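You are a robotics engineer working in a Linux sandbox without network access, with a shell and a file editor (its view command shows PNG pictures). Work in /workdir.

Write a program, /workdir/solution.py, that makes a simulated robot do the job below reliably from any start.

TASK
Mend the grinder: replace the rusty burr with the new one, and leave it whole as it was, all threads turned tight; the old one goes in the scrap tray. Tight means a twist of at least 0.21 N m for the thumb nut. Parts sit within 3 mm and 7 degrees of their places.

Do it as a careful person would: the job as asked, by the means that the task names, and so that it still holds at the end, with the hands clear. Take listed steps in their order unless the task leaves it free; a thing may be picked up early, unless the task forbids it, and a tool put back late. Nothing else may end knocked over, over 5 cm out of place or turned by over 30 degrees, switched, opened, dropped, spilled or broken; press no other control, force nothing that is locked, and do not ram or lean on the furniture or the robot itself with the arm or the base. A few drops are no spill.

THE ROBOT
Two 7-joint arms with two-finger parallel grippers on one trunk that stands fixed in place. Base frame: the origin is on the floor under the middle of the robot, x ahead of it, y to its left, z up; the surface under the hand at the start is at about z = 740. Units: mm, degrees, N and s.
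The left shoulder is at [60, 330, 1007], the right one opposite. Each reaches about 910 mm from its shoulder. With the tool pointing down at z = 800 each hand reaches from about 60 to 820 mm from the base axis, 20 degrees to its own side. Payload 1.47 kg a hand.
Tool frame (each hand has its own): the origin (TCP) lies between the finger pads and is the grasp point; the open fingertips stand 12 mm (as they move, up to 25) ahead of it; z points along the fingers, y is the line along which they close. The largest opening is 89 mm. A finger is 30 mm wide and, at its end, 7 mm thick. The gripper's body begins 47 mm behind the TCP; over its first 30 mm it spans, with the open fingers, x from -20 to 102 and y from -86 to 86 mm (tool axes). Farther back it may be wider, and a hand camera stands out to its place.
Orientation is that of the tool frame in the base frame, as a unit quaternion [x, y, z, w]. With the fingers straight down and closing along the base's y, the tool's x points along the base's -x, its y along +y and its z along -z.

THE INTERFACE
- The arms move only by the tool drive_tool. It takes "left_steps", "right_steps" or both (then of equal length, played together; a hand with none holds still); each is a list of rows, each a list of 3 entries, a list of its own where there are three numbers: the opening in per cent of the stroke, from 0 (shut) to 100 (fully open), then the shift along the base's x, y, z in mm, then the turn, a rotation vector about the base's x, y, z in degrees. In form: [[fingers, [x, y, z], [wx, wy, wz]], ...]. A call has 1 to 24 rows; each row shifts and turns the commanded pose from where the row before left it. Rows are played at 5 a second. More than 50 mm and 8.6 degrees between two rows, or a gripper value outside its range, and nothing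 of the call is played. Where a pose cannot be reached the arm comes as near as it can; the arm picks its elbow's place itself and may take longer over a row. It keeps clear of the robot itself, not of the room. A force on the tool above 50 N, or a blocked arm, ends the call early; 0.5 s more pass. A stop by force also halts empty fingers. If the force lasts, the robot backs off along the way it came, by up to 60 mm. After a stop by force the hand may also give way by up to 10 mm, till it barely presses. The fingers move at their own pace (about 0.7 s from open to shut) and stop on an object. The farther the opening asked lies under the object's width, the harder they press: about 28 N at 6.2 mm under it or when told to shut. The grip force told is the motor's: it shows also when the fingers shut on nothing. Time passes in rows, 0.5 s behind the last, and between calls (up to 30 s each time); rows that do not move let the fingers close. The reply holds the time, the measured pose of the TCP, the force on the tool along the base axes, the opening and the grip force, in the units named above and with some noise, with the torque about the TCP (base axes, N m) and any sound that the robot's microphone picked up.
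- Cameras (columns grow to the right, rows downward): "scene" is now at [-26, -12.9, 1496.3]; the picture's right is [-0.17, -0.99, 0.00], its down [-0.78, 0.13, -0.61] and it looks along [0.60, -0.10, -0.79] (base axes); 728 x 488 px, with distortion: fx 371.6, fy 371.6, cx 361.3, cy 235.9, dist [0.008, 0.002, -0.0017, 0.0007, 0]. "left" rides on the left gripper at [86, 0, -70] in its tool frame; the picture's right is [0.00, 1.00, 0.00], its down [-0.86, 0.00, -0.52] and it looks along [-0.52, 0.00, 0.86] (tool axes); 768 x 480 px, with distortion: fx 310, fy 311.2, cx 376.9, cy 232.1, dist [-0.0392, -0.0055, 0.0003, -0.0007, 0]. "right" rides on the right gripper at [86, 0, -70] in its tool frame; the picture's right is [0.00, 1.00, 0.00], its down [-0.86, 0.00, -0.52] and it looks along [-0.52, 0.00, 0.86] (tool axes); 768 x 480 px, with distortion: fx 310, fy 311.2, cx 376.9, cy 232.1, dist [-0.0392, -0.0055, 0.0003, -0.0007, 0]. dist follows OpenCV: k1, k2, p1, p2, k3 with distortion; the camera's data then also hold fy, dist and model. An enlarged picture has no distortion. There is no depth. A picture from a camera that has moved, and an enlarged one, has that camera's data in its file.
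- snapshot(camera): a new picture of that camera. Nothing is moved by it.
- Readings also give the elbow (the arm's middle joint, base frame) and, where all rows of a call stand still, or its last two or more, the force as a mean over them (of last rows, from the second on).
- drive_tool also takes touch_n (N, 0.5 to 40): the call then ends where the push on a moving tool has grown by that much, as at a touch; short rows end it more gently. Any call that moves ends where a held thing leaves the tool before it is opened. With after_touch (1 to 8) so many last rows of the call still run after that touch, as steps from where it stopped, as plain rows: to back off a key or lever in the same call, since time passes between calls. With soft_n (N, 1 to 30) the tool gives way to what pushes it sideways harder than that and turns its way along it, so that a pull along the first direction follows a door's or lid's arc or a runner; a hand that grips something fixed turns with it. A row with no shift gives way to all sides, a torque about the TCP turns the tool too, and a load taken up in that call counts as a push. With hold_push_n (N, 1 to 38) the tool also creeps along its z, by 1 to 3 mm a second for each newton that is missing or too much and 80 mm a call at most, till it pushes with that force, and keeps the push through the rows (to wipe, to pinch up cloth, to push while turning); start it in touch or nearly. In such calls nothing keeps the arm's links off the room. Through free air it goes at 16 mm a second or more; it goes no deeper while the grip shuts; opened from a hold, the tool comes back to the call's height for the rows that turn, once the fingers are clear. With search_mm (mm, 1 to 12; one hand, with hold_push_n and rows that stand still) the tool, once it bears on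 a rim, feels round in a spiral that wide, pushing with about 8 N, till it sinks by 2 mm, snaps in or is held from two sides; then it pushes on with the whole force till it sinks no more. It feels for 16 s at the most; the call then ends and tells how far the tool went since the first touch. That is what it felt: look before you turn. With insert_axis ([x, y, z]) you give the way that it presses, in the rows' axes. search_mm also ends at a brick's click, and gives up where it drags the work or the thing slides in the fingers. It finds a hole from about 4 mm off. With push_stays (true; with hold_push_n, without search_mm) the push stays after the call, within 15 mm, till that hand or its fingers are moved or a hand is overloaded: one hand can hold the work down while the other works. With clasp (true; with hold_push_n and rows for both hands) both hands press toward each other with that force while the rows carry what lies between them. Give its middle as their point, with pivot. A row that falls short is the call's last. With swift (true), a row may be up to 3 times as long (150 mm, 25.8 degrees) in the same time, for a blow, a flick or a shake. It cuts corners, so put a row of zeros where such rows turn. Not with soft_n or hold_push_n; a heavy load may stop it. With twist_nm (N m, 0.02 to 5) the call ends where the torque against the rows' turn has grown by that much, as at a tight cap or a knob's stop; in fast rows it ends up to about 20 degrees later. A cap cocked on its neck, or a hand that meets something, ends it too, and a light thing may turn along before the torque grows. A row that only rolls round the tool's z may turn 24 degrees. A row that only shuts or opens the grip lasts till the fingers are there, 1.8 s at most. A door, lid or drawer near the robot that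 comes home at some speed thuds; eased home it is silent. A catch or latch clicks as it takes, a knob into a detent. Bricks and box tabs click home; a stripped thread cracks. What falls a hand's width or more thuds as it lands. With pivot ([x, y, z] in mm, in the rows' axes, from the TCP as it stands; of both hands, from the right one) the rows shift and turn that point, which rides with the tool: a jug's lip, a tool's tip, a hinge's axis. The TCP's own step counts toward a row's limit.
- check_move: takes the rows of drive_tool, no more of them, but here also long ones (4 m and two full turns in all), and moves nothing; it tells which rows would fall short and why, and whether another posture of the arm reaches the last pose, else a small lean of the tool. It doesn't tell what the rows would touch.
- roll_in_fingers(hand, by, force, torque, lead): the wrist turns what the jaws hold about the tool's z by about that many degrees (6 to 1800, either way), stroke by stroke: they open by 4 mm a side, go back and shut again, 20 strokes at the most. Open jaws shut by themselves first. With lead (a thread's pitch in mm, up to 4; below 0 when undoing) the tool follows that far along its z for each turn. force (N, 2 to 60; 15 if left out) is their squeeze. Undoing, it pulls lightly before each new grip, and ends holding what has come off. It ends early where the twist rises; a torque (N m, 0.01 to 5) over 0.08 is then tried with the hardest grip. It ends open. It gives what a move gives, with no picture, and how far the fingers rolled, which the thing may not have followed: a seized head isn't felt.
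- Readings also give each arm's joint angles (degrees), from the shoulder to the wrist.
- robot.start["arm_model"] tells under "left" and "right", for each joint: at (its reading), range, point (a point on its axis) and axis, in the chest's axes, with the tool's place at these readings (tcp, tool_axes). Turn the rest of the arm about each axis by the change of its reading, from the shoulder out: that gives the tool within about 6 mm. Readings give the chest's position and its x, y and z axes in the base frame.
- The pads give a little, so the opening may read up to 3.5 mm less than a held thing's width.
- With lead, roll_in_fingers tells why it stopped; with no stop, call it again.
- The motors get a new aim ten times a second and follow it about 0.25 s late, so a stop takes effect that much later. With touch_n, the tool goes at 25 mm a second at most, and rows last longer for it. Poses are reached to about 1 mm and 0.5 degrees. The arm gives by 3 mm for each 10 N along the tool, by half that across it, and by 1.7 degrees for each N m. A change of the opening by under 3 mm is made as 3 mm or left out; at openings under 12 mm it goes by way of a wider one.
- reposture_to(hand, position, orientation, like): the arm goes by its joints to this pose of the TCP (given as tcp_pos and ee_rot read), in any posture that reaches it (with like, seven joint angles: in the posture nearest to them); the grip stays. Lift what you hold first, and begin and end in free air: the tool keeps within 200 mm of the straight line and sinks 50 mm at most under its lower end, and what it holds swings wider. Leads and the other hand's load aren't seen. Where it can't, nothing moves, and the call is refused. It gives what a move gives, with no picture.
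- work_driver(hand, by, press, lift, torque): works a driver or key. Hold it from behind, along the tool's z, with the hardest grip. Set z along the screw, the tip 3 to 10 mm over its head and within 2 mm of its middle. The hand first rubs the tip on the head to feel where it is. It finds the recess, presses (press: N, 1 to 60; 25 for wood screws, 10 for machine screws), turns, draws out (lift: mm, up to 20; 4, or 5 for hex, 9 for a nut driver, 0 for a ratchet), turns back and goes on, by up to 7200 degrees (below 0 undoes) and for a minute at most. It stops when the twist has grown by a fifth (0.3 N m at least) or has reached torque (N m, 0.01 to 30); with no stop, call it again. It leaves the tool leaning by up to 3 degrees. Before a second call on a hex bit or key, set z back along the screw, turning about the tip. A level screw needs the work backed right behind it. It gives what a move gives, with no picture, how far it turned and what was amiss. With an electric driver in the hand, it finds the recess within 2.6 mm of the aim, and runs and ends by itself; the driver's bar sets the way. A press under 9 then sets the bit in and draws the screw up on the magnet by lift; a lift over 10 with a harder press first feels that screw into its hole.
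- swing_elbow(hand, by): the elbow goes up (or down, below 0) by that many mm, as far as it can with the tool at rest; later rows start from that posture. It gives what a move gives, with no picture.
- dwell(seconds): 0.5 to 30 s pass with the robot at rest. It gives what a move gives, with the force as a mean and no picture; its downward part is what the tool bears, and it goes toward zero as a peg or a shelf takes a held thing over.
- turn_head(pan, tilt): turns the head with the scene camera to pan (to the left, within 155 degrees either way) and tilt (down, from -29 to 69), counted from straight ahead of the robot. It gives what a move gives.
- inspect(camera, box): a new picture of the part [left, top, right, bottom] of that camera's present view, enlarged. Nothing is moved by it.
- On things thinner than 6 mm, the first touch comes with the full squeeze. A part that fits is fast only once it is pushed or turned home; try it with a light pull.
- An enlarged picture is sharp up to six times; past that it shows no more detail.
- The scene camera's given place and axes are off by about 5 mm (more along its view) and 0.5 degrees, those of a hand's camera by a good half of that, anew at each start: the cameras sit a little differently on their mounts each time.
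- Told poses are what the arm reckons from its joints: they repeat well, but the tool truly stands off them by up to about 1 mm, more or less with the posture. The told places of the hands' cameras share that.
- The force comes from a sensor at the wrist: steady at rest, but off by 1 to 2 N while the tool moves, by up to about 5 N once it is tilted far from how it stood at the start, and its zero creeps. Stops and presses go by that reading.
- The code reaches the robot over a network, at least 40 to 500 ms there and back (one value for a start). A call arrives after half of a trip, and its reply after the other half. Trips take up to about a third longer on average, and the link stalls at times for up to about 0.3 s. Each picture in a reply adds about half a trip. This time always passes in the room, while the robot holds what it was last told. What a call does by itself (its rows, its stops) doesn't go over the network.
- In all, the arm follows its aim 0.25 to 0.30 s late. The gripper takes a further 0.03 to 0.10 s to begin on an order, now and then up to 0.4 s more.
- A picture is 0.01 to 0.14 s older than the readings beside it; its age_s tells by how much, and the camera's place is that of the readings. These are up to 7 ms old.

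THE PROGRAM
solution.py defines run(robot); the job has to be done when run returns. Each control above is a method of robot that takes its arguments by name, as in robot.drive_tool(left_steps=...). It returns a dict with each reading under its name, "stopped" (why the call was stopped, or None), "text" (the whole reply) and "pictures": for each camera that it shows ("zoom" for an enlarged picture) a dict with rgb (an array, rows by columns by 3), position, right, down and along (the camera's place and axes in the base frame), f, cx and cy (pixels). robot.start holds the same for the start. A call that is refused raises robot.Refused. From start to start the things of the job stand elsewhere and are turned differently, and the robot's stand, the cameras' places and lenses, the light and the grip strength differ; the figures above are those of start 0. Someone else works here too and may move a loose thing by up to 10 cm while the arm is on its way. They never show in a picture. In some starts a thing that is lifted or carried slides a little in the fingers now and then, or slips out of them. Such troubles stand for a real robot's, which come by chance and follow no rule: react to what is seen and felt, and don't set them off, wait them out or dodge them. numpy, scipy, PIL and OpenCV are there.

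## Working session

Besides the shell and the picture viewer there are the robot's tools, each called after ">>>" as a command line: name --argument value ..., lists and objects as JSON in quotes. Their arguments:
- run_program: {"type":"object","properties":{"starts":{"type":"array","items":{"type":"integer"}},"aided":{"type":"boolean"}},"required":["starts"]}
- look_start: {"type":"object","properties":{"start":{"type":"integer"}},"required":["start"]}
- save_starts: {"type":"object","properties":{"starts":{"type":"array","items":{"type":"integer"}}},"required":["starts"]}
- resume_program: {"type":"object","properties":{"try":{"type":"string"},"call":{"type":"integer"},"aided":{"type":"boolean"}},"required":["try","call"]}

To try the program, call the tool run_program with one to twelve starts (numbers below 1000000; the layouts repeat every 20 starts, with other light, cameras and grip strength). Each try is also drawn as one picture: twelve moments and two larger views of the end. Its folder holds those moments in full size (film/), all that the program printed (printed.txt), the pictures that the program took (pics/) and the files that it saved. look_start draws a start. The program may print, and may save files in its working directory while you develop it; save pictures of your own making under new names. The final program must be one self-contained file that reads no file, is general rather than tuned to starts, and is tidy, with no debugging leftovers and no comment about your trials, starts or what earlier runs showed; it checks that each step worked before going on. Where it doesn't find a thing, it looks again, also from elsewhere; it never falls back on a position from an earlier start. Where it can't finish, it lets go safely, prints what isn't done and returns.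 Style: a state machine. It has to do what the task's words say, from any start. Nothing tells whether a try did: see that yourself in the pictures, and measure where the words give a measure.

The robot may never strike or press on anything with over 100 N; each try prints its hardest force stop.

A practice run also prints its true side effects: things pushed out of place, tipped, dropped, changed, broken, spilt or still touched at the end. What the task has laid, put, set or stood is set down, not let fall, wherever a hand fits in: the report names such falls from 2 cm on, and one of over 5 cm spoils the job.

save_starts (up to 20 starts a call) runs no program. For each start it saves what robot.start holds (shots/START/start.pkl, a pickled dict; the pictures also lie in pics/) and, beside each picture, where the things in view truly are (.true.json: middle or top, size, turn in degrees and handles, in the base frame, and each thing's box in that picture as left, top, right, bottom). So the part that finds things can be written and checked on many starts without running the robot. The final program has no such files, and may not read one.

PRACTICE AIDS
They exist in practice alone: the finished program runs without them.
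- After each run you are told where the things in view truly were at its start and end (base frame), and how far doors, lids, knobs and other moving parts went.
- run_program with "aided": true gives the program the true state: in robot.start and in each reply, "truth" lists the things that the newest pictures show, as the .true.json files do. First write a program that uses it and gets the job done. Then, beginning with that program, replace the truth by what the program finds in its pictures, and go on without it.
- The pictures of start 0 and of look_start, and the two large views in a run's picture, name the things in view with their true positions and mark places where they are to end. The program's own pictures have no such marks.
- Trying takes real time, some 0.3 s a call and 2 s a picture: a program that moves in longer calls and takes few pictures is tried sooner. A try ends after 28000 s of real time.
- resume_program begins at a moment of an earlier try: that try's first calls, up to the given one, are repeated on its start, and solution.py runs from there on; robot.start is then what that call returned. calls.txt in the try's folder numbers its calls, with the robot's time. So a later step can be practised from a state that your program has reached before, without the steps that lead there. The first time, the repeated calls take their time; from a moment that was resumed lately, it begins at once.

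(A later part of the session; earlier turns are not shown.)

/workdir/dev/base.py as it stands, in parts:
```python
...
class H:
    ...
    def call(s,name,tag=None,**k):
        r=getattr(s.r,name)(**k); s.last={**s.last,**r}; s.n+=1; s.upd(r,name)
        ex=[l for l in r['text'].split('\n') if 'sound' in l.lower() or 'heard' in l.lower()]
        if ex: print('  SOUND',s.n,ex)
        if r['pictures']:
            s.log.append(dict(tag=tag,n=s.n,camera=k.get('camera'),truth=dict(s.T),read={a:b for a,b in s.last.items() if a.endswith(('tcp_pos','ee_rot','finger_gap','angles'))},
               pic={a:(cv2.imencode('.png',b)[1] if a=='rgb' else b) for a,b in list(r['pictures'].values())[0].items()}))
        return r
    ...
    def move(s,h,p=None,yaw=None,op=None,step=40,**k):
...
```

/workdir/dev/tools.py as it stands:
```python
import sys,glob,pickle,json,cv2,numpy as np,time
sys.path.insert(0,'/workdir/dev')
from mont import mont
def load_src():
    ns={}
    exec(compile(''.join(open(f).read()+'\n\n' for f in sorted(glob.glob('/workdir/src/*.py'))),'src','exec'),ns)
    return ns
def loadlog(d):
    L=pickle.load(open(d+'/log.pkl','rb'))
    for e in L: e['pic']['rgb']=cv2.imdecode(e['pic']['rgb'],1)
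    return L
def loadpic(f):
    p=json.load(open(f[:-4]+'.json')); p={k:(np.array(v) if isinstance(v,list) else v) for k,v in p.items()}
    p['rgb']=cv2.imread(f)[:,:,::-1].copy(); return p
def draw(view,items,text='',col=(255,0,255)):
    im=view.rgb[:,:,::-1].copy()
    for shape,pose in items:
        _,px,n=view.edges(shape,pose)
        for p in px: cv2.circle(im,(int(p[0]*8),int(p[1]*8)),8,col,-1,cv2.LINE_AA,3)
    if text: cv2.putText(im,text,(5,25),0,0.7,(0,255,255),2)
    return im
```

```bash
cd /workdir && cat dev/aided.py && cat dev/dims2.py
```

```text
import numpy as np, cv2, pickle
from scipy.spatial.transform import Rotation as Rot
DOWN = Rot.from_quat([0,1,0,0])
def down(yaw=0.): return Rot.from_euler('z',yaw,degrees=True)*DOWN
def wrap(a,p=360.): return (a+p/2)%p-p/2
class Lost(Exception): pass
class H:
    def __init__(s, robot):
        s.r=robot; s.last=dict(robot.start); s.open={'left':100,'right':100}; s.yaw={'left':0.,'right':0.}
        s.T={}; s.held=None; s.rel=None; s.log=[]; s.busy=None; s.n=0; s.upd(robot.start,'start')
        s.cmd={h:s.pos(h) for h in s.open}; s.cmdR={h:s.rot(h) for h in s.open}
    def pos(s,h): return np.array(s.last[h+'_tcp_pos'],float)
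    def rot(s,h): return Rot.from_quat(s.last[h+'_ee_rot'])
    def myaw(s,h): return (s.rot(h)*DOWN.inv()).as_euler('zyx',degrees=True)[0]
    def upd(s,r,name):
        for t in r.get('truth',[]):
            if 'centre' not in t: continue
            n=t['name']; o=s.T.get(n); s.T[n]=t
            if o is None and n=='leaflet': print('leaflet',t)
            if s.held and s.held[0]==n:
                h=s.held[1]; rel=np.r_[s.rot(h).inv().apply(np.array(t['centre'])-s.pos(h)),wrap(t['yaw']-s.myaw(h)),t['tilt']]
                if s.rel is None: s.rel=rel
                d=rel-s.rel; d[3]=wrap(d[3])
                if np.abs(d[:3]).max()>1.7 or abs(d[3])>1.7 or abs(d[4])>1.5:
                    print('  SLIDE',n,'call',s.n,'t',s.last['time'],d.round(1),'tcp',s.pos(h),'gap',s.last[h+'_finger_gap'],s.last[h+'_grip_force'],t['centre'],t['tilt']); s.rel=rel
            elif o is not None and n!=s.busy and (np.abs(np.array(o['centre'])-t['centre']).max()>2.5):
                print('  MOVED',n,'call',s.n,'t',s.last['time'],o['centre'],o['yaw'],'->',t['centre'],t['yaw'],t['tilt'],'hands',s.pos('left'),s.pos('right'))
    def call(s,name,tag=None,**k):
        r=getattr(s.r,name)(**k); s.last={**s.last,**r}; s.n+=1; s.upd(r,name)
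        ex=[l for l in r['text'].split('\n') if 'sound' in l.lower() or 'heard' in l.lower()]
        if ex: print('  SOUND',s.n,ex)
        if r['pictures']:
            s.log.append(dict(tag=tag,n=s.n,camera=k.get('camera'),truth=dict(s.T),read={a:b for a,b in s.last.items() if a.endswith(('tcp_pos','ee_rot','finger_gap','angles'))},
               pic={a:(cv2.imencode('.png',b)[1] if a=='rgb' else b) for a,b in list(r['pictures'].values())[0].items()}))
        return r
    def rows(s,h,n,d,w,op=None,**k):
        if op is not None: s.open[h]=op
        d=np.array(d,float); w=np.array(w,float)
        rows=[[s.open[h],(d/n).tolist(),(w/n).tolist()]]*n
        for i in range(0,n,24):
            r=s.call('drive_tool',**{h+'_steps':rows[i:i+24]},**k)
            if r['stopped']: break
        if r['stopped']:
            s.cmd[h]=s.pos(h); s.cmdR[h]=s.rot(h); s.yaw[h]+=wrap(s.myaw(h)-s.yaw[h]) if abs(w[2])<170 else 0
            if 'as much as was asked' not in r['stopped'] and 'torque grew' not in r['stopped']: print('  STOP',s.n,r['stopped'],s.pos(h))
        else:
            s.cmd[h]=s.cmd[h]+d; s.cmdR[h]=Rot.from_rotvec(w,degrees=True)*s.cmdR[h]
            e=s.pos(h)-s.cmd[h]
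            if np.linalg.norm(e)>3: print('  SHORT',s.n,e.round(1),s.pos(h),s.last[h+'_joint angles'])
        return r
    def move(s,h,p=None,yaw=None,op=None,step=40,**k):
        d=np.zeros(3) if p is None else np.array(p,float)-s.cmd[h]
        dy=0 if yaw is None else yaw-s.yaw[h]
        if abs(dy)>30:
            s.rows(h,int(np.ceil(abs(dy)/23)),[0,0,0],[0,0,dy],op); s.yaw[h]=yaw
        if yaw is not None: s.yaw[h]=yaw
        w=(down(s.yaw[h])*s.cmdR[h].inv()).as_rotvec(degrees=True)
        n=int(max(1,np.ceil(np.linalg.norm(d)/step),np.ceil(np.linalg.norm(w)/8)))
        return s.rows(h,n,d,w,op,**k)
    def show(s,h,tag=''):
        r=s.last
        print(tag,s.n,'t',r['time'],h,r[h+'_tcp_pos'],np.round((s.rot(h)*DOWN.inv()).as_euler('zyx',degrees=True),1),'F',r[h+'_ft_force'],'T',r[h+'_torque'],'gap',r[h+'_finger_gap'],r[h+'_grip_force'],'J7',r[h+'_joint angles'][6],'stop' if r['stopped'] else '')
    def zoom(s,h,P,half,tag):
        R=s.rot(h); d=R.inv().apply(np.array(P)-s.pos(h))-[86,0,-70]; z=d@[-.515,0,.857]
        u=377+310*d[1]/z; v=232+310*(d@[-.857,0,-.515])/z; half=310*half/z
        return s.call('inspect',tag,camera=h,box=[int(max(0,u-half*1.6)),int(max(0,v-half)),int(min(768,u+half*1.6)),int(min(480,v+half))])
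    def grab(s,h,n):
        s.move(h,op=0); s.held=(n,h); s.rel=None; s.upd(s.last,''); s.busy=n; print('grab',n,s.n,s.last['time'],s.last[h+'_finger_gap'])
    def free(s,h):
        s.held=None; s.move(h,op=55); s.move(h,s.cmd[h]+[0,0,50]); s.busy=None
    def ok(s,h):
        if s.last[h+'_finger_gap']<15:
            s.call('dwell',seconds=3); s.call('snapshot','lost',camera='scene'); s.move(h,op=100); s.call('snapshot','lost',camera=h)
            raise Lost(s.held[0]+' '+str(s.T[s.held[0]]))
    def carry(s,h,xy,yaw,z=985):
        s.move(h,[*s.cmd[h][:2],z]); s.ok(h); s.move(h,[*xy,z],yaw); s.ok(h)
    def at(s,n):
        t=s.T[n]; c=np.array(t['centre'])
        if n=='grinder crank': c=c-37.5*np.array([np.cos(np.radians(t['yaw'])),np.sin(np.radians(t['yaw'])),0])
        return c[:2],t['yaw']
    def setdown(s,h,z):
        s.move(h,[*s.cmd[h][:2],z+15]); s.ok(h); s.move(h,[*s.cmd[h][:2],z-10],step=2,touch_n=2); s.free(h)
    def pick(s,h,n,z,yawf):
        for i in range(4):
            xy,y=s.at(n); yaw=yawf(y)
            s.move(h,[*s.cmd[h][:2],985]); s.move(h,[*xy,985],yaw,op=55); s.zoom(h,[*xy,750],90,'far '+n)
            s.move(h,[*xy,z+55]); s.zoom(h,[*xy,z-20],45 if n!='grinder crank' else 80,'hover '+n)
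            if np.linalg.norm(s.at(n)[0]-xy)>2: continue
            s.move(h,[*xy,z],step=10,touch_n=8); 
            if np.linalg.norm(s.at(n)[0]-xy)>2: continue
            s.grab(h,n); return
    def insert(s,h,n,A,ztop,zseat,period):
        for i in range(2):
            xy,y=s.at(n); s.move(h,[*(s.cmd[h][:2]+A-xy),ztop],s.yaw[h]+(wrap(-90-y,period) if period else 0))
        s.zoom(h,[*A,ztop-50],70,'over '+n); s.zoom(h,[*A,ztop-20],30,'hand '+n); s.ok(h)
        s.held=None
        s.move(h,[*s.cmd[h][:2],zseat-4],step=3,touch_n=12 if period else 4); s.show(h,'inserted '+n); print('    ',s.T[n])
def job(h):
    L,R='left','right'
    h.move(R,[330,-380,1100]); h.move(L,[330,400,1100])
    h.call('snapshot','scene',camera='scene')
    A=h.at('thumb nut')[0]
    for yaw in (0,180,90):
        h.move(L,[*A,975],yaw,op=55); h.zoom(L,[*A,875],65,'grinder')
    h.zoom(L,[*A,905],25,'nut on')
    h.move(L,[*A,924],-25,step=10); h.busy='thumb nut'
    for i in range(12):
        h.move(L,op=0); h.rows(L,12,[0,0,1.25*270/360],[0,0,270]); h.yaw[L]+=270; f0=h.last[L+'_ft_force'][2]
        if i>=6:
            h.rows(L,2,[0,0,3],[0,0,0]); f=h.last[L+'_ft_force'][2]; print('  pull',i,f0,f,h.T['thumb nut']['centre'])
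            if f>-4: break
            h.rows(L,1,[0,0,-3],[0,0,0])
        h.move(L,op=48); h.move(L,yaw=-25)
    h.grab(L,'thumb nut')
    B=h.at('burr')[0]
    spots=[np.array(p) for p in [(430,330),(400,220),(520,400),(400,100),(420,-20),(350,430)]]
    spots=[p for p in spots if np.linalg.norm(p-B)>130 and np.linalg.norm(p-B-[0,75])>110]
    h.move(L,h.cmd[L]+[0,0,15],step=4)
    h.carry(L,spots[0]+[0,40],0); h.setdown(L,770)
    h.carry_free=None
    h.move(L,[*h.cmd[L][:2],985]); h.move(L,[*A,985],90); h.move(L,[*A,950]); h.zoom(L,[*A,880],70,'crank on')
    h.move(L,[*A,905],step=10); h.grab(L,'grinder crank'); h.move(L,[*A,950],step=5)
    h.carry(L,spots[1],90); h.setdown(L,769)
    h.move(L,[*h.cmd[L][:2],1050]); h.move(L,[330,400,1100],0)
    h.move(R,[*A,985],0,op=55); h.zoom(R,[*A,870],65,'rusty on'); h.move(R,[*A,880],step=15); h.grab(R,'rusty burr')
    h.move(R,[*A,985],step=10); h.ok(R)
    for i in range(2): h.carry(R,h.at('scrap tray')[0],0)
    h.zoom(R,[*h.at('scrap tray')[0],750],110,'tray'); h.setdown(R,804)
    h.move(R,[*h.cmd[R][:2],1050])
    hb=L if h.at('burr')[0][1]>-40 else R
    if hb==L: h.move(R,[330,-380,1100])
    h.pick(hb,'burr',802,lambda y:wrap(y,90)+(0 if hb==R or wrap(y,90)>-25 else 90))
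    h.carry(hb,A,0); h.insert(hb,'burr',A,980,882,90); h.free(hb); h.move(hb,[*A,985]); h.zoom(hb,[*A,870],65,'burr on')
    if hb==R: h.move(R,[330,-380,1100])
    h.pick(L,'grinder crank',769,lambda y:wrap(y+180-90)+90)
    h.carry(L,A,90); h.insert(L,'grinder crank',A,946,905,360); h.free(L)
    h.pick(L,'thumb nut',770,lambda y:wrap(y,30))
    h.carry(L,A,245); h.insert(L,'thumb nut',A,950,930,0)
    for i in range(12):
        r=h.rows(L,12,[0,0,-1.25*270/360],[0,0,-270],op=0,twist_nm=0.1)
        if r['stopped']: h.show(L,'twist'); break
        h.yaw[L]-=270; h.move(L,op=48); h.move(L,yaw=245); h.move(L,op=0)
    for i in range(20):
        r=h.rows(L,2,[0,0,0],[0,0,-3])
        if r[L+'_torque'][2]>0.33: break
    h.show(L,'tight %d'%i); h.yaw[L]=h.myaw(L)%360 if h.myaw(L)<-60 else h.myaw(L); h.free(L); h.zoom(L,[*A,875],65,'done'); h.move(L,[330,400,1100])
def run(robot):
    h=H(robot)
    try: job(h)
    except Lost as e: print('LOST',e)
    finally: pickle.dump(h.log,open('log.pkl','wb'))
from dims import *
def burr2(d):
    s=Shape(1.0)
    s.lathe([(12.7,0),(23.1,22),(12,28)],outline=False)
    s.lathe([(12,28),(12,56)])
    s.circle(12,56); s.circle(12,28)
    s.loop(square(d['bore'],56))
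    ring=polygon(1,0,96); a=np.arange(96)*2*np.pi/96
    s.loop(ring*(d['rim']+d['amp']*np.cos(16*(a-np.radians(d['ph']))))[:,None]+22*Z)
    s.loop(square(d['bore'],56));s.loop(square(d['bore'],56));
    return s
def grinder(d):
    s=Shape(3.0)
    s.box((-d['b'],-d['b'],0),(d['b'],d['b'],d['zb']),outline=False); s.loop(square(2*d['b'],1))
    s.box((-d['w'],-d['w'],d['zb']),(d['w'],d['w'],d['zt0']),outline=False)
    for p in square(2*d['w']-1,0): s.line(p+d['zb']*Z,p+d['zt0']*Z)
    s.box((-d['t'],-d['t'],d['zt0']),(d['t'],d['t'],d['zt1']),outline=False); s.loop(square(2*d['t'],d['zt1']-1))
    s.lathe([(d['r0'],d['zt1']),(d['r1'],d['z1']),(d['r2'],d['z2'])],hollow=True)
    s.circle(d['r2'],d['z2']); s.circle(d['r3'],d['z2']); s.circle(d['r0'],d['zt1'])
    return s
def crank(d,s=None,z=0):
    s=s or Shape(1.0)
    s.lathe([(13,z),(13,z+20)]); s.circle(13,z); s.circle(13,z+20); s.loop(square(10.8,z+20))
    s.box((10,-d['aw'],z+d['a0']),(d['al'],d['aw'],z+d['a1']))
    pr=[(d['k0'],z+d['a1']),(d['k1'],z+d['h1']),(d['k2'],z+d['h2']),(d['k3'],z+42)]
    s.lathe(pr,x=d['kx']); s.circle(*pr[0],x=d['kx']); s.circle(*pr[-1],x=d['kx'])
    return s
def nut(d):
    s=Shape(1.0)
    s.solid(polygon(d['R'],d['z0'],12,d['ph']),polygon(d['R'],d['H'],12,d['ph'])); s.loop(polygon(d['R'],d['z0'],12,d['ph'])); s.loop(polygon(d['R'],d['H'],12,d['ph']))
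    s.cones.append((0,d['R']-.2,d['z0'],d['R']-.2,d['H']))
    s.lathe([(d['rb'],0),(d['rb'],d['z0'])]); s.circle(d['rb'],0); s.circle(d['rh'],d['H'])
    return s
L=loadlog('/workdir/runs/013_start16')
m=Mount(3,.4)
V=[View(e['pic'],m) for e in L if e['tag']=='burr side']
d=dict(rim=24.3,amp=1.2,bore=10.8,ph=5)
p=fitdims(burr2,d,list(d),upright([540,262,740],22),V,spread_of(.3,.3,.1,5),m,3)
V=[View(e['pic'],m) for e in L if e['tag']=='grinder side']
d=dict(b=60,zb=6,w=52,t=60,zt0=72,zt1=78,r0=23,r1=33,z1=104,r2=56,z2=118,r3=52)
g=upright([570,40,740],-90)
g=fitdims(grinder,d,list(d),g,V,spread_of(.3,.3,.1,1),Mount(.1,.01),5)
dc=dict(aw=6.5,a0=0.5,a1=6,al=87,kx=76,k0=8,k1=11.5,k2=12,k3=8.5,h1=18,h2=32)
c=fitdims(crank,dc,list(dc),upright([570,40,876],-90),V,spread_of(1,1,.5,1),Mount(.1,.01),5)
dn=dict(R=15,z0=4,H=15,rb=10,rh=4.4,ph=0)
n=fitdims(nut,dn,list(dn),upright([570,40,896],-90),V,spread_of(1,1,.5,10),Mount(.1,.01),4)
mont([draw(v,[(grinder(d),g),(crank(dc),c),(nut(dn),n)]) for v in V],'/tmp/a.png')
```

```bash
cd /workdir && cat dev/mont.py && cat dev/base.py | sed -n 50,120p && ls runs/013_start16 runs/013_start16/pics runs/011_start1/pics && cat shots/0/pics/*scene.true.json | head -80
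```

```text
import cv2,numpy as np,sys
def mont(fs,out,cols=2,w=768,hh=480):
    ims=[]
    for f in fs:
        im=cv2.imread(f) if isinstance(f,str) else f
        s=min(w/im.shape[1],hh/im.shape[0]); im=cv2.resize(im,None,fx=s,fy=s,interpolation=cv2.INTER_AREA) if s!=1 else im
        c=np.zeros((hh,w,3),np.uint8); c[:im.shape[0],:im.shape[1]]=im[:hh,:w]
        if isinstance(f,str): cv2.putText(c,f.split('/')[-1][:-4] if len(f.split('/'))<3 else f.split('/')[-3]+' '+f.split('/')[-1][:-4],(4,14),0,0.45,(0,255,255),1)
        ims.append(c)
    while len(ims)%cols: ims.append(np.zeros((hh,w,3),np.uint8))
    cv2.imwrite(out,np.vstack([np.hstack(ims[i:i+cols]) for i in range(0,len(ims),cols)]))
if __name__=='__main__':
    fs=sys.argv[1:]
    if len(fs)<=6: mont(fs,'/tmp/a.png')
    elif len(fs)<=12: mont(fs,'/tmp/a.png',3,512,320)
    else: mont(fs,'/tmp/a.png',4,384,240)
        return r
    def move(s,h,p=None,yaw=None,op=None,step=40,**k):
        d=np.zeros(3) if p is None else np.array(p,float)-s.cmd[h]
        dy=0 if yaw is None else yaw-s.yaw[h]
        if abs(dy)>30:
            s.rows(h,int(np.ceil(abs(dy)/23)),[0,0,0],[0,0,dy],op); s.yaw[h]=yaw
        if yaw is not None: s.yaw[h]=yaw
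        w=(down(s.yaw[h])*s.cmdR[h].inv()).as_rotvec(degrees=True)
        n=int(max(1,np.ceil(np.linalg.norm(d)/step),np.ceil(np.linalg.norm(w)/8)))
        return s.rows(h,n,d,w,op,**k)
    def show(s,h,tag=''):
        r=s.last
        print(tag,s.n,'t',r['time'],h,r[h+'_tcp_pos'],np.round((s.rot(h)*DOWN.inv()).as_euler('zyx',degrees=True),1),'F',r[h+'_ft_force'],'T',r[h+'_torque'],'gap',r[h+'_finger_gap'],r[h+'_grip_force'],'J7',r[h+'_joint angles'][6],'stop' if r['stopped'] else '')
    def zoom(s,h,P,half,tag):
        R=s.rot(h); d=R.inv().apply(np.array(P)-s.pos(h))-[86,0,-70]; z=d@[-.515,0,.857]
        u=377+310*d[1]/z; v=232+310*(d@[-.857,0,-.515])/z; half=310*half/z
        return s.call('inspect',tag,camera=h,box=[int(max(0,u-half*1.6)),int(max(0,v-half)),int(min(768,u+half*1.6)),int(min(480,v+half))])
    def grab(s,h,n):
        s.move(h,op=0); s.held=(n,h); s.rel=None; s.upd(s.last,''); s.busy=n; print('grab',n,s.n,s.last['time'],s.last[h+'_finger_gap'])
    def free(s,h):
        s.held=None; s.move(h,op=55); s.move(h,s.cmd[h]+[0,0,50]); s.busy=None
    def ok(s,h):
        if s.last[h+'_finger_gap']<15:
            s.call('dwell',seconds=3); s.call('snapshot','lost',camera='scene'); s.move(h,op=100); s.call('snapshot','lost',camera=h)
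            raise Lost(s.held[0]+' '+str(s.T[s.held[0]]))
    def carry(s,h,xy,yaw,z=985):
        s.move(h,[*s.cmd[h][:2],z]); s.ok(h); s.move(h,[*xy,z],yaw); s.ok(h)
    def at(s,n):
        t=s.T[n]; c=np.array(t['centre'])
        if n=='grinder crank': c=c-37.5*np.array([np.cos(np.radians(t['yaw'])),np.sin(np.radians(t['yaw'])),0])
        return c[:2],t['yaw']
    def setdown(s,h,z):
        s.move(h,[*s.cmd[h][:2],z+15]); s.ok(h); s.move(h,[*s.cmd[h][:2],z-10],step=2,touch_n=2); s.free(h)
    def pick(s,h,n,z,yawf):
        for i in range(4):
            xy,y=s.at(n); yaw=yawf(y)
            s.move(h,[*s.cmd[h][:2],985]); s.move(h,[*xy,985],yaw,op=55); s.zoom(h,[*xy,750],90,'far '+n)
            s.move(h,[*xy,z+55]); s.zoom(h,[*xy,z-20],45 if n!='grinder crank' else 80,'hover '+n)
            if np.linalg.norm(s.at(n)[0]-xy)>2: continue
            s.move(h,[*xy,z],step=10,touch_n=8); 
            if np.linalg.norm(s.at(n)[0]-xy)>2: continue
            s.grab(h,n); return
    def insert(s,h,n,A,ztop,zseat,period):
        for i in range(2):
            xy,y=s.at(n); s.move(h,[*(s.cmd[h][:2]+A-xy),ztop],s.yaw[h]+(wrap(-90-y,period) if period else 0))
        s.zoom(h,[*A,ztop-50],70,'over '+n); s.zoom(h,[*A,ztop-20],30,'hand '+n); s.ok(h)
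        s.held=None
        s.move(h,[*s.cmd[h][:2],zseat-4],step=3,touch_n=12 if period else 4); s.show(h,'inserted '+n); print('    ',s.T[n])

def side(yaw,pitch): return Rot.from_euler('z',yaw,degrees=True)*Rot.from_euler('y',pitch,degrees=True)*DOWN
def goto(h,hand,p,R,step=40):
    d=np.array(p,float)-h.cmd[hand]; w=(R*h.cmdR[hand].inv()).as_rotvec(degrees=True)
    n=int(max(1,np.ceil(np.linalg.norm(d)/step),np.ceil(np.linalg.norm(w)/8)))
    return h.rows(hand,n,d,w)
def camat(P,dist,R):
    return np.array(P)-R.apply(np.array([86,0,-70])+dist*np.array([-.515,0,.857]))
def run(robot):
    h=H(robot)
    try: job(h)
    except Lost as e: print('LOST',e)
    finally: pickle.dump(h.log,open('log.pkl','wb'))
runs/011_start1/pics:
000_left.json
000_left.png
000_right.json
000_right.png
000_scene.json
000_scene.png
003_scene.json
003_scene.png
005_zoom.json
005_zoom.png
009_zoom.json
009_zoom.png
012_zoom.json
012_zoom.png
013_zoom.json
013_zoom.png
095_zoom.json
095_zoom.png
112_zoom.json
112_zoom.png
118_scene.json
118_scene.png
120_right.json
120_right.png

runs/013_start16:
calls.txt
film
film.png
log.pkl
pics
printed.txt
solution.py

runs/013_start16/pics:
000_left.json
000_left.png
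000_right.json
000_right.png
000_scene.json
000_scene.png
003_scene.json
003_scene.png
005_zoom.json
005_zoom.png
007_zoom.json
007_zoom.png
010_zoom.json
010_zoom.png
013_zoom.json
013_zoom.png
016_zoom.json
016_zoom.png
018_zoom.json
018_zoom.png
024_zoom.json
024_zoom.png
025_left.json
025_left.png
032_zoom.json
032_zoom.png
034_zoom.json
034_zoom.png
037_zoom.json
037_zoom.png
041_zoom.json
041_zoom.png
043_zoom.json
043_zoom.png
046_zoom.json
046_zoom.png
049_zoom.json
049_zoom.png
{"time_s": 0.0, "things": [{"name": "burr", "centre": [603.0, 192.0, 768.0], "size": [51.0, 51.0, 56.0], "yaw": -52.0, "tilt": 0, "foot_top_z": [740.0, 796.0], "box": [232, 218, 252, 239]}, {"name": "grinder crank", "centre": [570.0, 2.0, 897.0], "size": [101.0, 26.0, 42.0], "yaw": -90.0, "tilt": 0, "foot_top_z": [876.0, 918.0], "box": [291, 180, 335, 205]}, {"name": "thumb nut", "centre": [570.0, 40.0, 903.0], "size": [30.0, 30.0, 15.0], "yaw": -90.0, "tilt": 0, "foot_top_z": [896.0, 911.0], "box": [288, 185, 302, 198]}, {"name": "rusty burr", "centre": [570.0, 40.0, 848.0], "size": [51.0, 51.0, 56.0], "yaw": -90.0, "tilt": 0, "foot_top_z": [820.0, 876.0], "box": [288, 202, 310, 220]}, {"name": "scrap", "top": [465.0, -223.0, 744.0], "size": [124.0, 94.0], "yaw": -60.0}, {"name": "scrap tray", "centre": [465.0, -223.0, 751.0], "size": [130.0, 100.0, 22.0], "yaw": -60.0, "tilt": 0, "foot_top_z": [740.0, 762.0], "box": [384, 227, 448, 281]}]}
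```

View /workdir/start0/pics/000_scene.png

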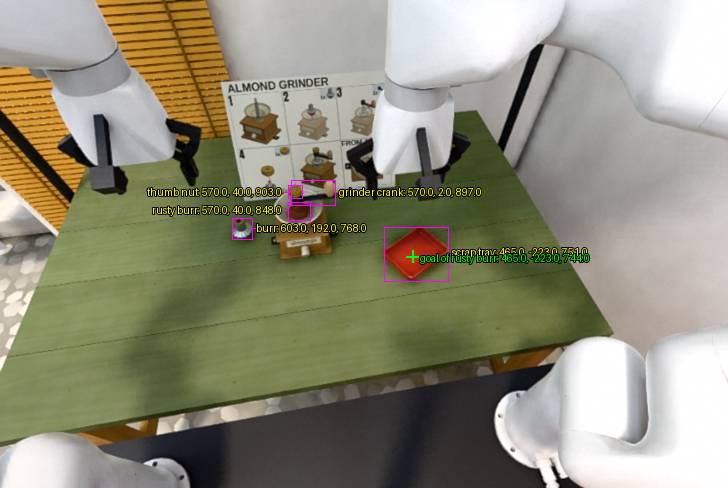

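```bash
cd /workdir && python dev/mont.py runs/013_start16/pics/0{24,32,34,37,41,43}_zoom.png && cp /tmp/a.png /tmp/b.png && python dev/mont.py runs/011_start1/pics/0{05,09,12,13,95}_zoom.png runs/011_start1/pics/112_zoom.png
```

```text
(no output)
```

View /tmp/b.png

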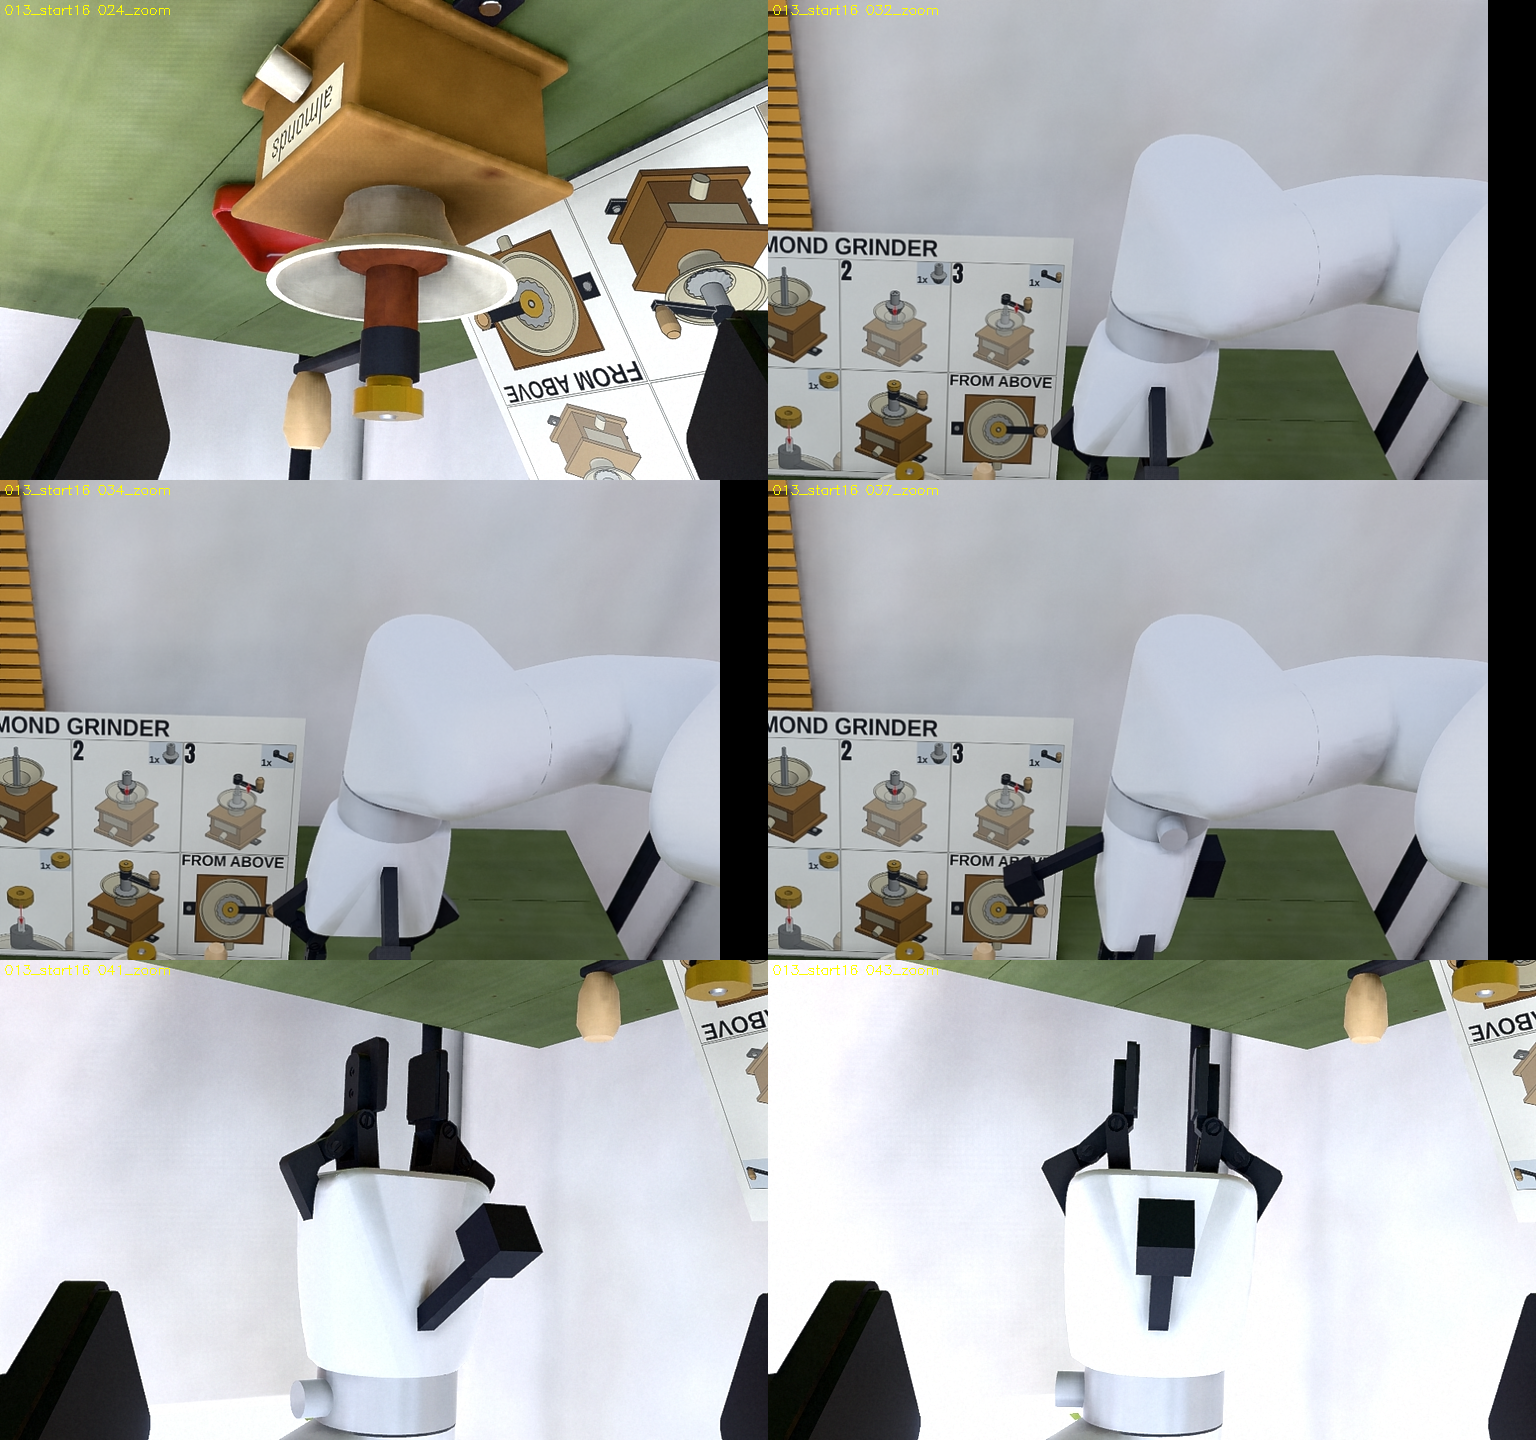

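View /tmp/a.png

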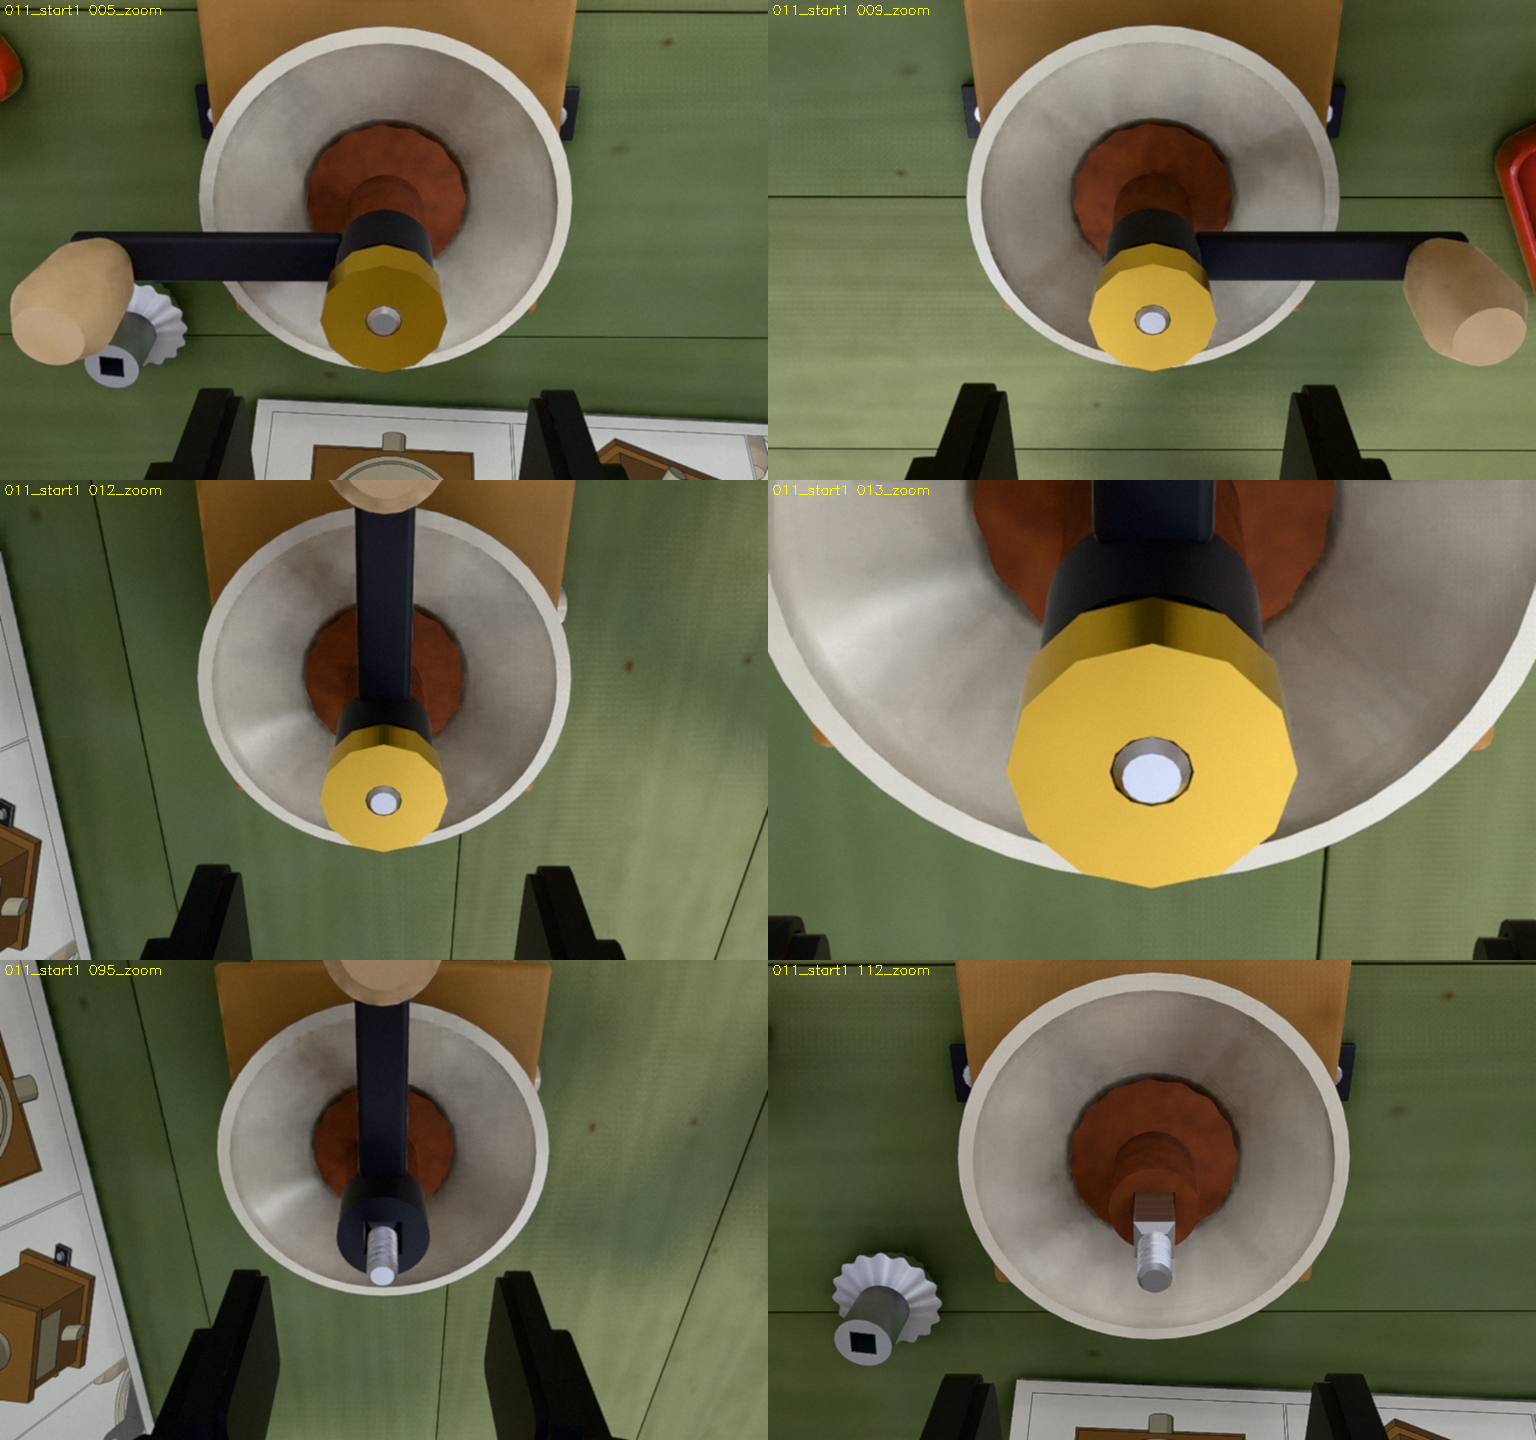

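```bash
cd /workdir && cat dev/dims.py && cp dev/base.py /tmp/s.py && cat >> /tmp/s.py <<'EOF'
def job(h):
    L,R='left','right'
    print({k:v for k,v in h.r.start['arm_model'].items()})
    h.move(R,[330,-380,1100]); h.move(L,[330,400,1100])
    def chk(hand,rows):
        try:
            r=h.r.check_move(**{hand+'_steps':rows})
            print(hand,rows,'->',{k:v for k,v in r.items() if k!='pictures'})
        except h.r.Refused as e: print('refused',e)
    chk(L,[[50,[200,-300,-200],[0,0,90]]])
    chk(L,[[50,[200,-300,-200],[0,0,270]],[50,[0,0,0],[0,0,60]]])
    chk(L,[[50,[300,-700,-200],[0,0,0]],[50,[-300,700,200],[0,0,0]]])
    chk(L,[[50,[100,-200,-300],[0,0,-90]]])
    chk(L,[[50,[100,-200,-300],[0,-60,0]],[50,[0,0,0],[0,120,0]]])
    chk(L,[[50,[100,-200,-300],[60,0,0]],[50,[0,0,0],[-120,0,0]]])
    r=h.move(L,yaw=100); print(r['text'])
    r=h.call('turn_head',pan=0,tilt=52); print(r['text'],r['pictures'].keys())
    h.call('snapshot','scene',camera='scene')
    r=h.call('inspect','scene',camera='scene',box=[182,100,546,344]); print(r['text'],r.keys(),{k:v for k,v in r['pictures']['zoom'].items() if k!='rgb'})
    r=h.call('inspect','left',camera='left',box=[0,0,768,480]); print(r['text'],{k:v for k,v in r['pictures']['zoom'].items() if k!='rgb'})
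EOF
cp /tmp/s.py solution.py
```

```text
from tools import *
globals().update(load_src())
from scipy.optimize import least_squares
def burr(d,teeth=True):
    s=Shape(1.0)
    s.lathe([(d['foot']-0.7,0),(d['rim']-d['amp'],d['zr']),(d['neck'],d['zs'])],outline=False)
    s.cones.append((0,d['foot']+.3,0,d['rim']+d['amp']*.7,d['zr']))
    s.lathe([(d['neck'],d['zs']),(d['neck'],56)])
    s.circle(d['neck'],56); s.circle(d['neck'],d['zs']); s.circle(d['foot'],0)
    s.loop(square(d['bore'],56))
    ring=polygon(1,0,96); a=np.arange(96)*2*np.pi/96
    s.loop(ring*(d['rim']+d['amp']*np.cos(16*a))[:,None]+d['zr']*Z)
    return s
def fitdims(make,d,free,pose,views,spread,mount,n=4):
    s0,p0=scan(make(d),[pose],views[0],10)[0]; print('scan',s0,p0.t)
    if mount and mount.spread[0]<1: pass
    elif mount: mount.correction=mount.correction.shifted(views[0].to_camera.R@(p0.t-pose.t))
    else: pose=p0
    for it in range(n):
        sh=make(d)
        pose,sc=fit(sh,pose,views,spread,mount=mount,reaches=(3,2,1.2,.8,.5) if it==0 else (.8,.5,.4))
        for k in free:
            best=[]
            for dv in np.arange(-8,9)*(0.2 if it<1 else 0.12 if it<3 else .05):
                e=dict(d); e[k]+=dv
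                best.append((agreement(make(e),pose,views),dv))
            d[k]=round(float(d[k]+max(best)[1]),2)
        print(it,round(sc,3),d,pose.t.round(2),round(pose.yaw,1),round(pose.tilt,2), mount.correction.t.round(2) if mount else '')
    return pose
if __name__=='__main__':
    L=loadlog('/workdir/runs/013_start16')
    m=Mount(3,.4)
    V=[View(e['pic'],m) for e in L if e['tag']=='burr side']
    d=dict(foot=12.5,rim=24.3,amp=1.2,zr=22,zs=28,neck=12,bore=10.8)
    p=fitdims(burr,d,list(d),upright([540,262,740],22),V,spread_of(3,3,.2,5),m)
    mont([draw(v,[(burr(d),p)]) for v in V],'/tmp/a.png')
```

>>> run_program --starts '[3]' --aided true

```text
start 3: the program ran to its end; ended at 13 s after 14 calls; force stops 0; side effects: none; picture: runs/014_start3/film.png
truly, at the start (base frame, mm): burr middle [380.0, 56.0, 768.0], turned 151.0 degrees; grinder crank middle [570.0, 2.0, 897.0], turned -90.0 degrees; thumb nut middle [570.0, 40.0, 903.0], turned -90.0 degrees; rusty burr middle [570.0, 40.0, 848.0], turned -90.0 degrees; scrap top [633.0, -221.0, 744.0], turned -57.0 degrees
truly, at the end (base frame, mm): burr middle [380.0, 56.0, 768.0], turned 151.0 degrees; grinder crank middle [570.0, 2.0, 897.0], turned -90.0 degrees; thumb nut middle [570.0, 40.0, 903.0], turned -90.0 degrees; rusty burr middle [570.0, 40.0, 848.0], turned -90.0 degrees; scrap top [633.0, -221.0, 744.0], turned -57.0 degrees
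centre': [570.0, 40.0, 848.0], 'size': [51.0, 51.0, 56.0], 'yaw': -90.0, 'tilt': 0, 'foot_top_z': [820.0, 876.0]}, {'name': 'scrap', 'top': [633.0, -221.0, 744.0], 'size': [124.0, 94.0], 'yaw': -57.0}]}
time: 9.8
left_tcp_pos: [329.8, 399.8, 1100.1]
left_ee_rot: [0.766, -0.643, 0.0, -0.002]
left_ft_force: [-0.2, -0.1, 0.0]
left_mean force: [-0.2, -0.14, 0.05]
left_torque: [0.02, -0.03, 0.0]
left_finger_gap: 88.8
left_grip_force: 0.1
left_joint angles: [18.3, -42.1, -20.4, 127.8, -13.7, 92.3, -77.7]
left_elbow: [-85.9, 398.0, 1257.1]
right_tcp_pos: [330.0, -379.7, 1100.2]
right_ee_rot: [0.002, 1.0, 0.0, 0.0]
right_ft_force: [-0.6, -0.1, -0.2]
right_mean force: [-0.35, -0.09, -0.23]
right_torque: [0.01, -0.07, 0.0]
right_finger_gap: 88.8
right_grip_force: 0.0
right_joint angles: [57.1, -56.9, -35.4, 126.1, -29.9, 103.2, -151.5]
right_elbow: [-34.9, -533.2, 1202.9]
left joints allow a turn about the tool's z of: [170.0, -360.0]
chest position: [0.1, -0.0, 1007.1]
chest axes: [[1.0, 0.0, 0.0], [0.0, 1.0, 0.0], [0.0, 0.0, 1.0]]
head pan, tilt: [-13.8, 55.2]
time: 11.4
left_tcp_pos: [329.8, 399.8, 1100.1]
left_ee_rot: [0.766, -0.643, 0.0, -0.002]
left_ft_force: [-0.2, -0.2, 0.1]
left_torque: [0.04, -0.03, 0.0]
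left_finger_gap: 88.8
left_grip_force: 0.0
left_joint angles: [18.3, -42.1, -20.4, 127.8, -13.7, 92.3, -77.7]
left_elbow: [-85.9, 398.0, 1257.1]
right_tcp_pos: [330.0, -379.7, 1100.2]
right_ee_rot: [0.002, 1.0, 0.0, 0.0]
right_ft_force: [-0.3, -0.1, -0.2]
right_torque: [0.0, -0.04, 0.0]
right_finger_gap: 88.8
right_grip_force: 0.0
right_joint angles: [57.1, -56.9, -35.4, 126.1, -29.9, 103.2, -151.5]
right_elbow: [-34.9, -533.2, 1202.9]
chest position: [0.1, -0.0, 1007.1]
chest axes: [[1.0, 0.0, 0.0], [0.0, 1.0, 0.0], [0.0, 0.0, 1.0]]
head pan, tilt: [0.0, 51.9] dict_keys([])
1.99 times; it has an f, cx and cy of its own dict_keys(['stopped', 'text', '1.99 times; it has an f, cx and cy of its own', 'truth', 'pictures']) {'position': array([-2.4600e+01,  1.0000e-01,  1.4968e+03]), 'right': array([ 4.e-04, -1.e+00,  0.e+00]), 'down': array([-7.871e-01, -3.000e-04, -6.168e-01]), 'along': array([ 6.168e-01,  2.000e-04, -7.871e-01]), 'f': 587.0, 'cx': 359.1, 'cy': 269.7, 'age_s': 0.085}
0.80 times; it has an f, cx and cy of its own {'position': array([ 344.2,  314.3, 1170.1]), 'right': array([-0.985 , -0.1722, -0.0046]), 'down': array([-0.1496,  0.8421,  0.5183]), 'along': array([-0.0854,  0.5112, -0.8552]), 'f': 247.3, 'cx': 364.3, 'cy': 228.5, 'age_s': 0.084}
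```

```bash
cd /workdir && grep -v "^truth" runs/014_start3/printed.txt | cut -c1-2200 | head -12 | sed "s/'truth': .*//"
```

```text
{'left': {'at': [62.92, -21.77, -22.81, 106.19, -8.3, 93.98, -139.08], 'range': [[-175.0, 175.0], [-116.0, 118.0], [-175.0, 175.0], [-3.0, 181.0], [-175.0, 175.0], [-95.0, 178.0], [-175.0, 175.0]], 'point': [[60.0, 330.0, 0.0], [60.0, 330.0, 0.0], [10.5, 426.7, 272.1], [49.1, 396.0, 290.1], [310.3, 183.7, 390.3], [310.3, 183.7, 390.3], [367.6, 133.9, 293.3]], 'axis': [[0.0, 0.0, -1.0], [0.8904, 0.4552, 0.0], [0.1688, -0.3302, -0.9287], [0.6569, 0.7402, -0.1438], [-0.7528, 0.6546, -0.0693], [0.6562, 0.7546, 0.0003], [-0.0001, -0.0003, 1.0]], 'slides': [False, False, False, False, False, False, False], 'tcp': [367.7, 133.9, 143.5], 'tool_axes': [[-1.0, 0.0015, -0.0001], [0.0015, 1.0, 0.0003], [0.0001, 0.0003, -1.0]]}, 'right': {'at': [69.35, -31.29, -27.29, 110.9, -13.88, 97.25, -136.11], 'range': [[-175.0, 175.0], [-116.0, 118.0], [-175.0, 175.0], [-3.0, 181.0], [-175.0, 175.0], [-95.0, 178.0], [-175.0, 175.0]], 'point': [[60.0, -330.0, 0.0], [60.0, -330.0, 0.0], [6.3, -472.4, 250.4], [42.9, -443.6, 274.6], [294.3, -228.6, 392.5], [294.3, -228.6, 392.5], [349.1, -175.9, 295.6]], 'axis': [[0.0, 0.0, 1.0], [-0.9358, 0.3526, 0.0], [-0.1831, -0.486, 0.8546], [-0.6935, 0.68, 0.2381], [0.7163, 0.6862, 0.1264], [-0.6918, 0.7221, 0.0002], [0.0001, 0.0003, -1.0]], 'slides': [False, False, False, False, False, False, False], 'tcp': [349.2, -175.9, 145.8], 'tool_axes': [[-1.0, 0.0021, -0.0001], [0.0021, 1.0, 0.0003], [0.0001, 0.0003, -1.0]]}}
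left [[50, [200, -300, -200], [0, 0, 90]]] -> {'stopped': None, 'text': 'every row is in reach', 'every row is in reach': '', 
left [[50, [200, -300, -200], [0, 0, 270]], [50, [0, 0, 0], [0, 0, 60]]] -> {'stopped': None, 'text': 'every row is in reach', 'every row is in reach': '', 
left [[50, [300, -700, -200], [0, 0, 0]], [50, [-300, 700, 200], [0, 0, 0]]] -> {'stopped': None, 'text': 'left hand would fall short: row 1, 2 (row 1: the arm is stretched; short by 167.0 mm and 0.0 degrees; another posture of the arm reaches the last pose)', 'left hand would fall short': 'row 1, 2 (row 1: the arm is stretched; short by 167.0 mm and 0.0 degrees; another posture of the arm reaches the last pose)', 
left [[50, [100, -200, -300], [0, 0, -90]]] -> {'stopped': None, 'text': 'left hand would fall short: row 1 (row 1: joint 2, 7 at its end (1 is at the shoulder); short by 89.0 mm and 21.0 degrees; another posture of the arm reaches the last pose)', 'left hand would fall short': 'row 1 (row 1: joint 2, 7 at its end (1 is at the shoulder); short by 89.0 mm and 21.0 degrees; another posture of the arm reaches the last pose)', 
left [[50, [100, -200, -300], [0, -60, 0]], [50, [0, 0, 0], [0, 120, 0]]] -> {'stopped': None, 'text': 'every row is in reach', 'every row is in reach': '', 
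left [[50, [100, -200, -300], [60, 0, 0]], [50, [0, 0, 0], [-120, 0, 0]]] -> {'stopped': None, 'text': 'every row is in reach', 'every row is in reach': '', 
time: 9.8
left_tcp_pos: [329.8, 399.8, 1100.1]
left_ee_rot: [0.766, -0.643, 0.0, -0.002]
left_ft_force: [-0.2, -0.1, 0.0]
left_mean force: [-0.2, -0.14, 0.05]
```

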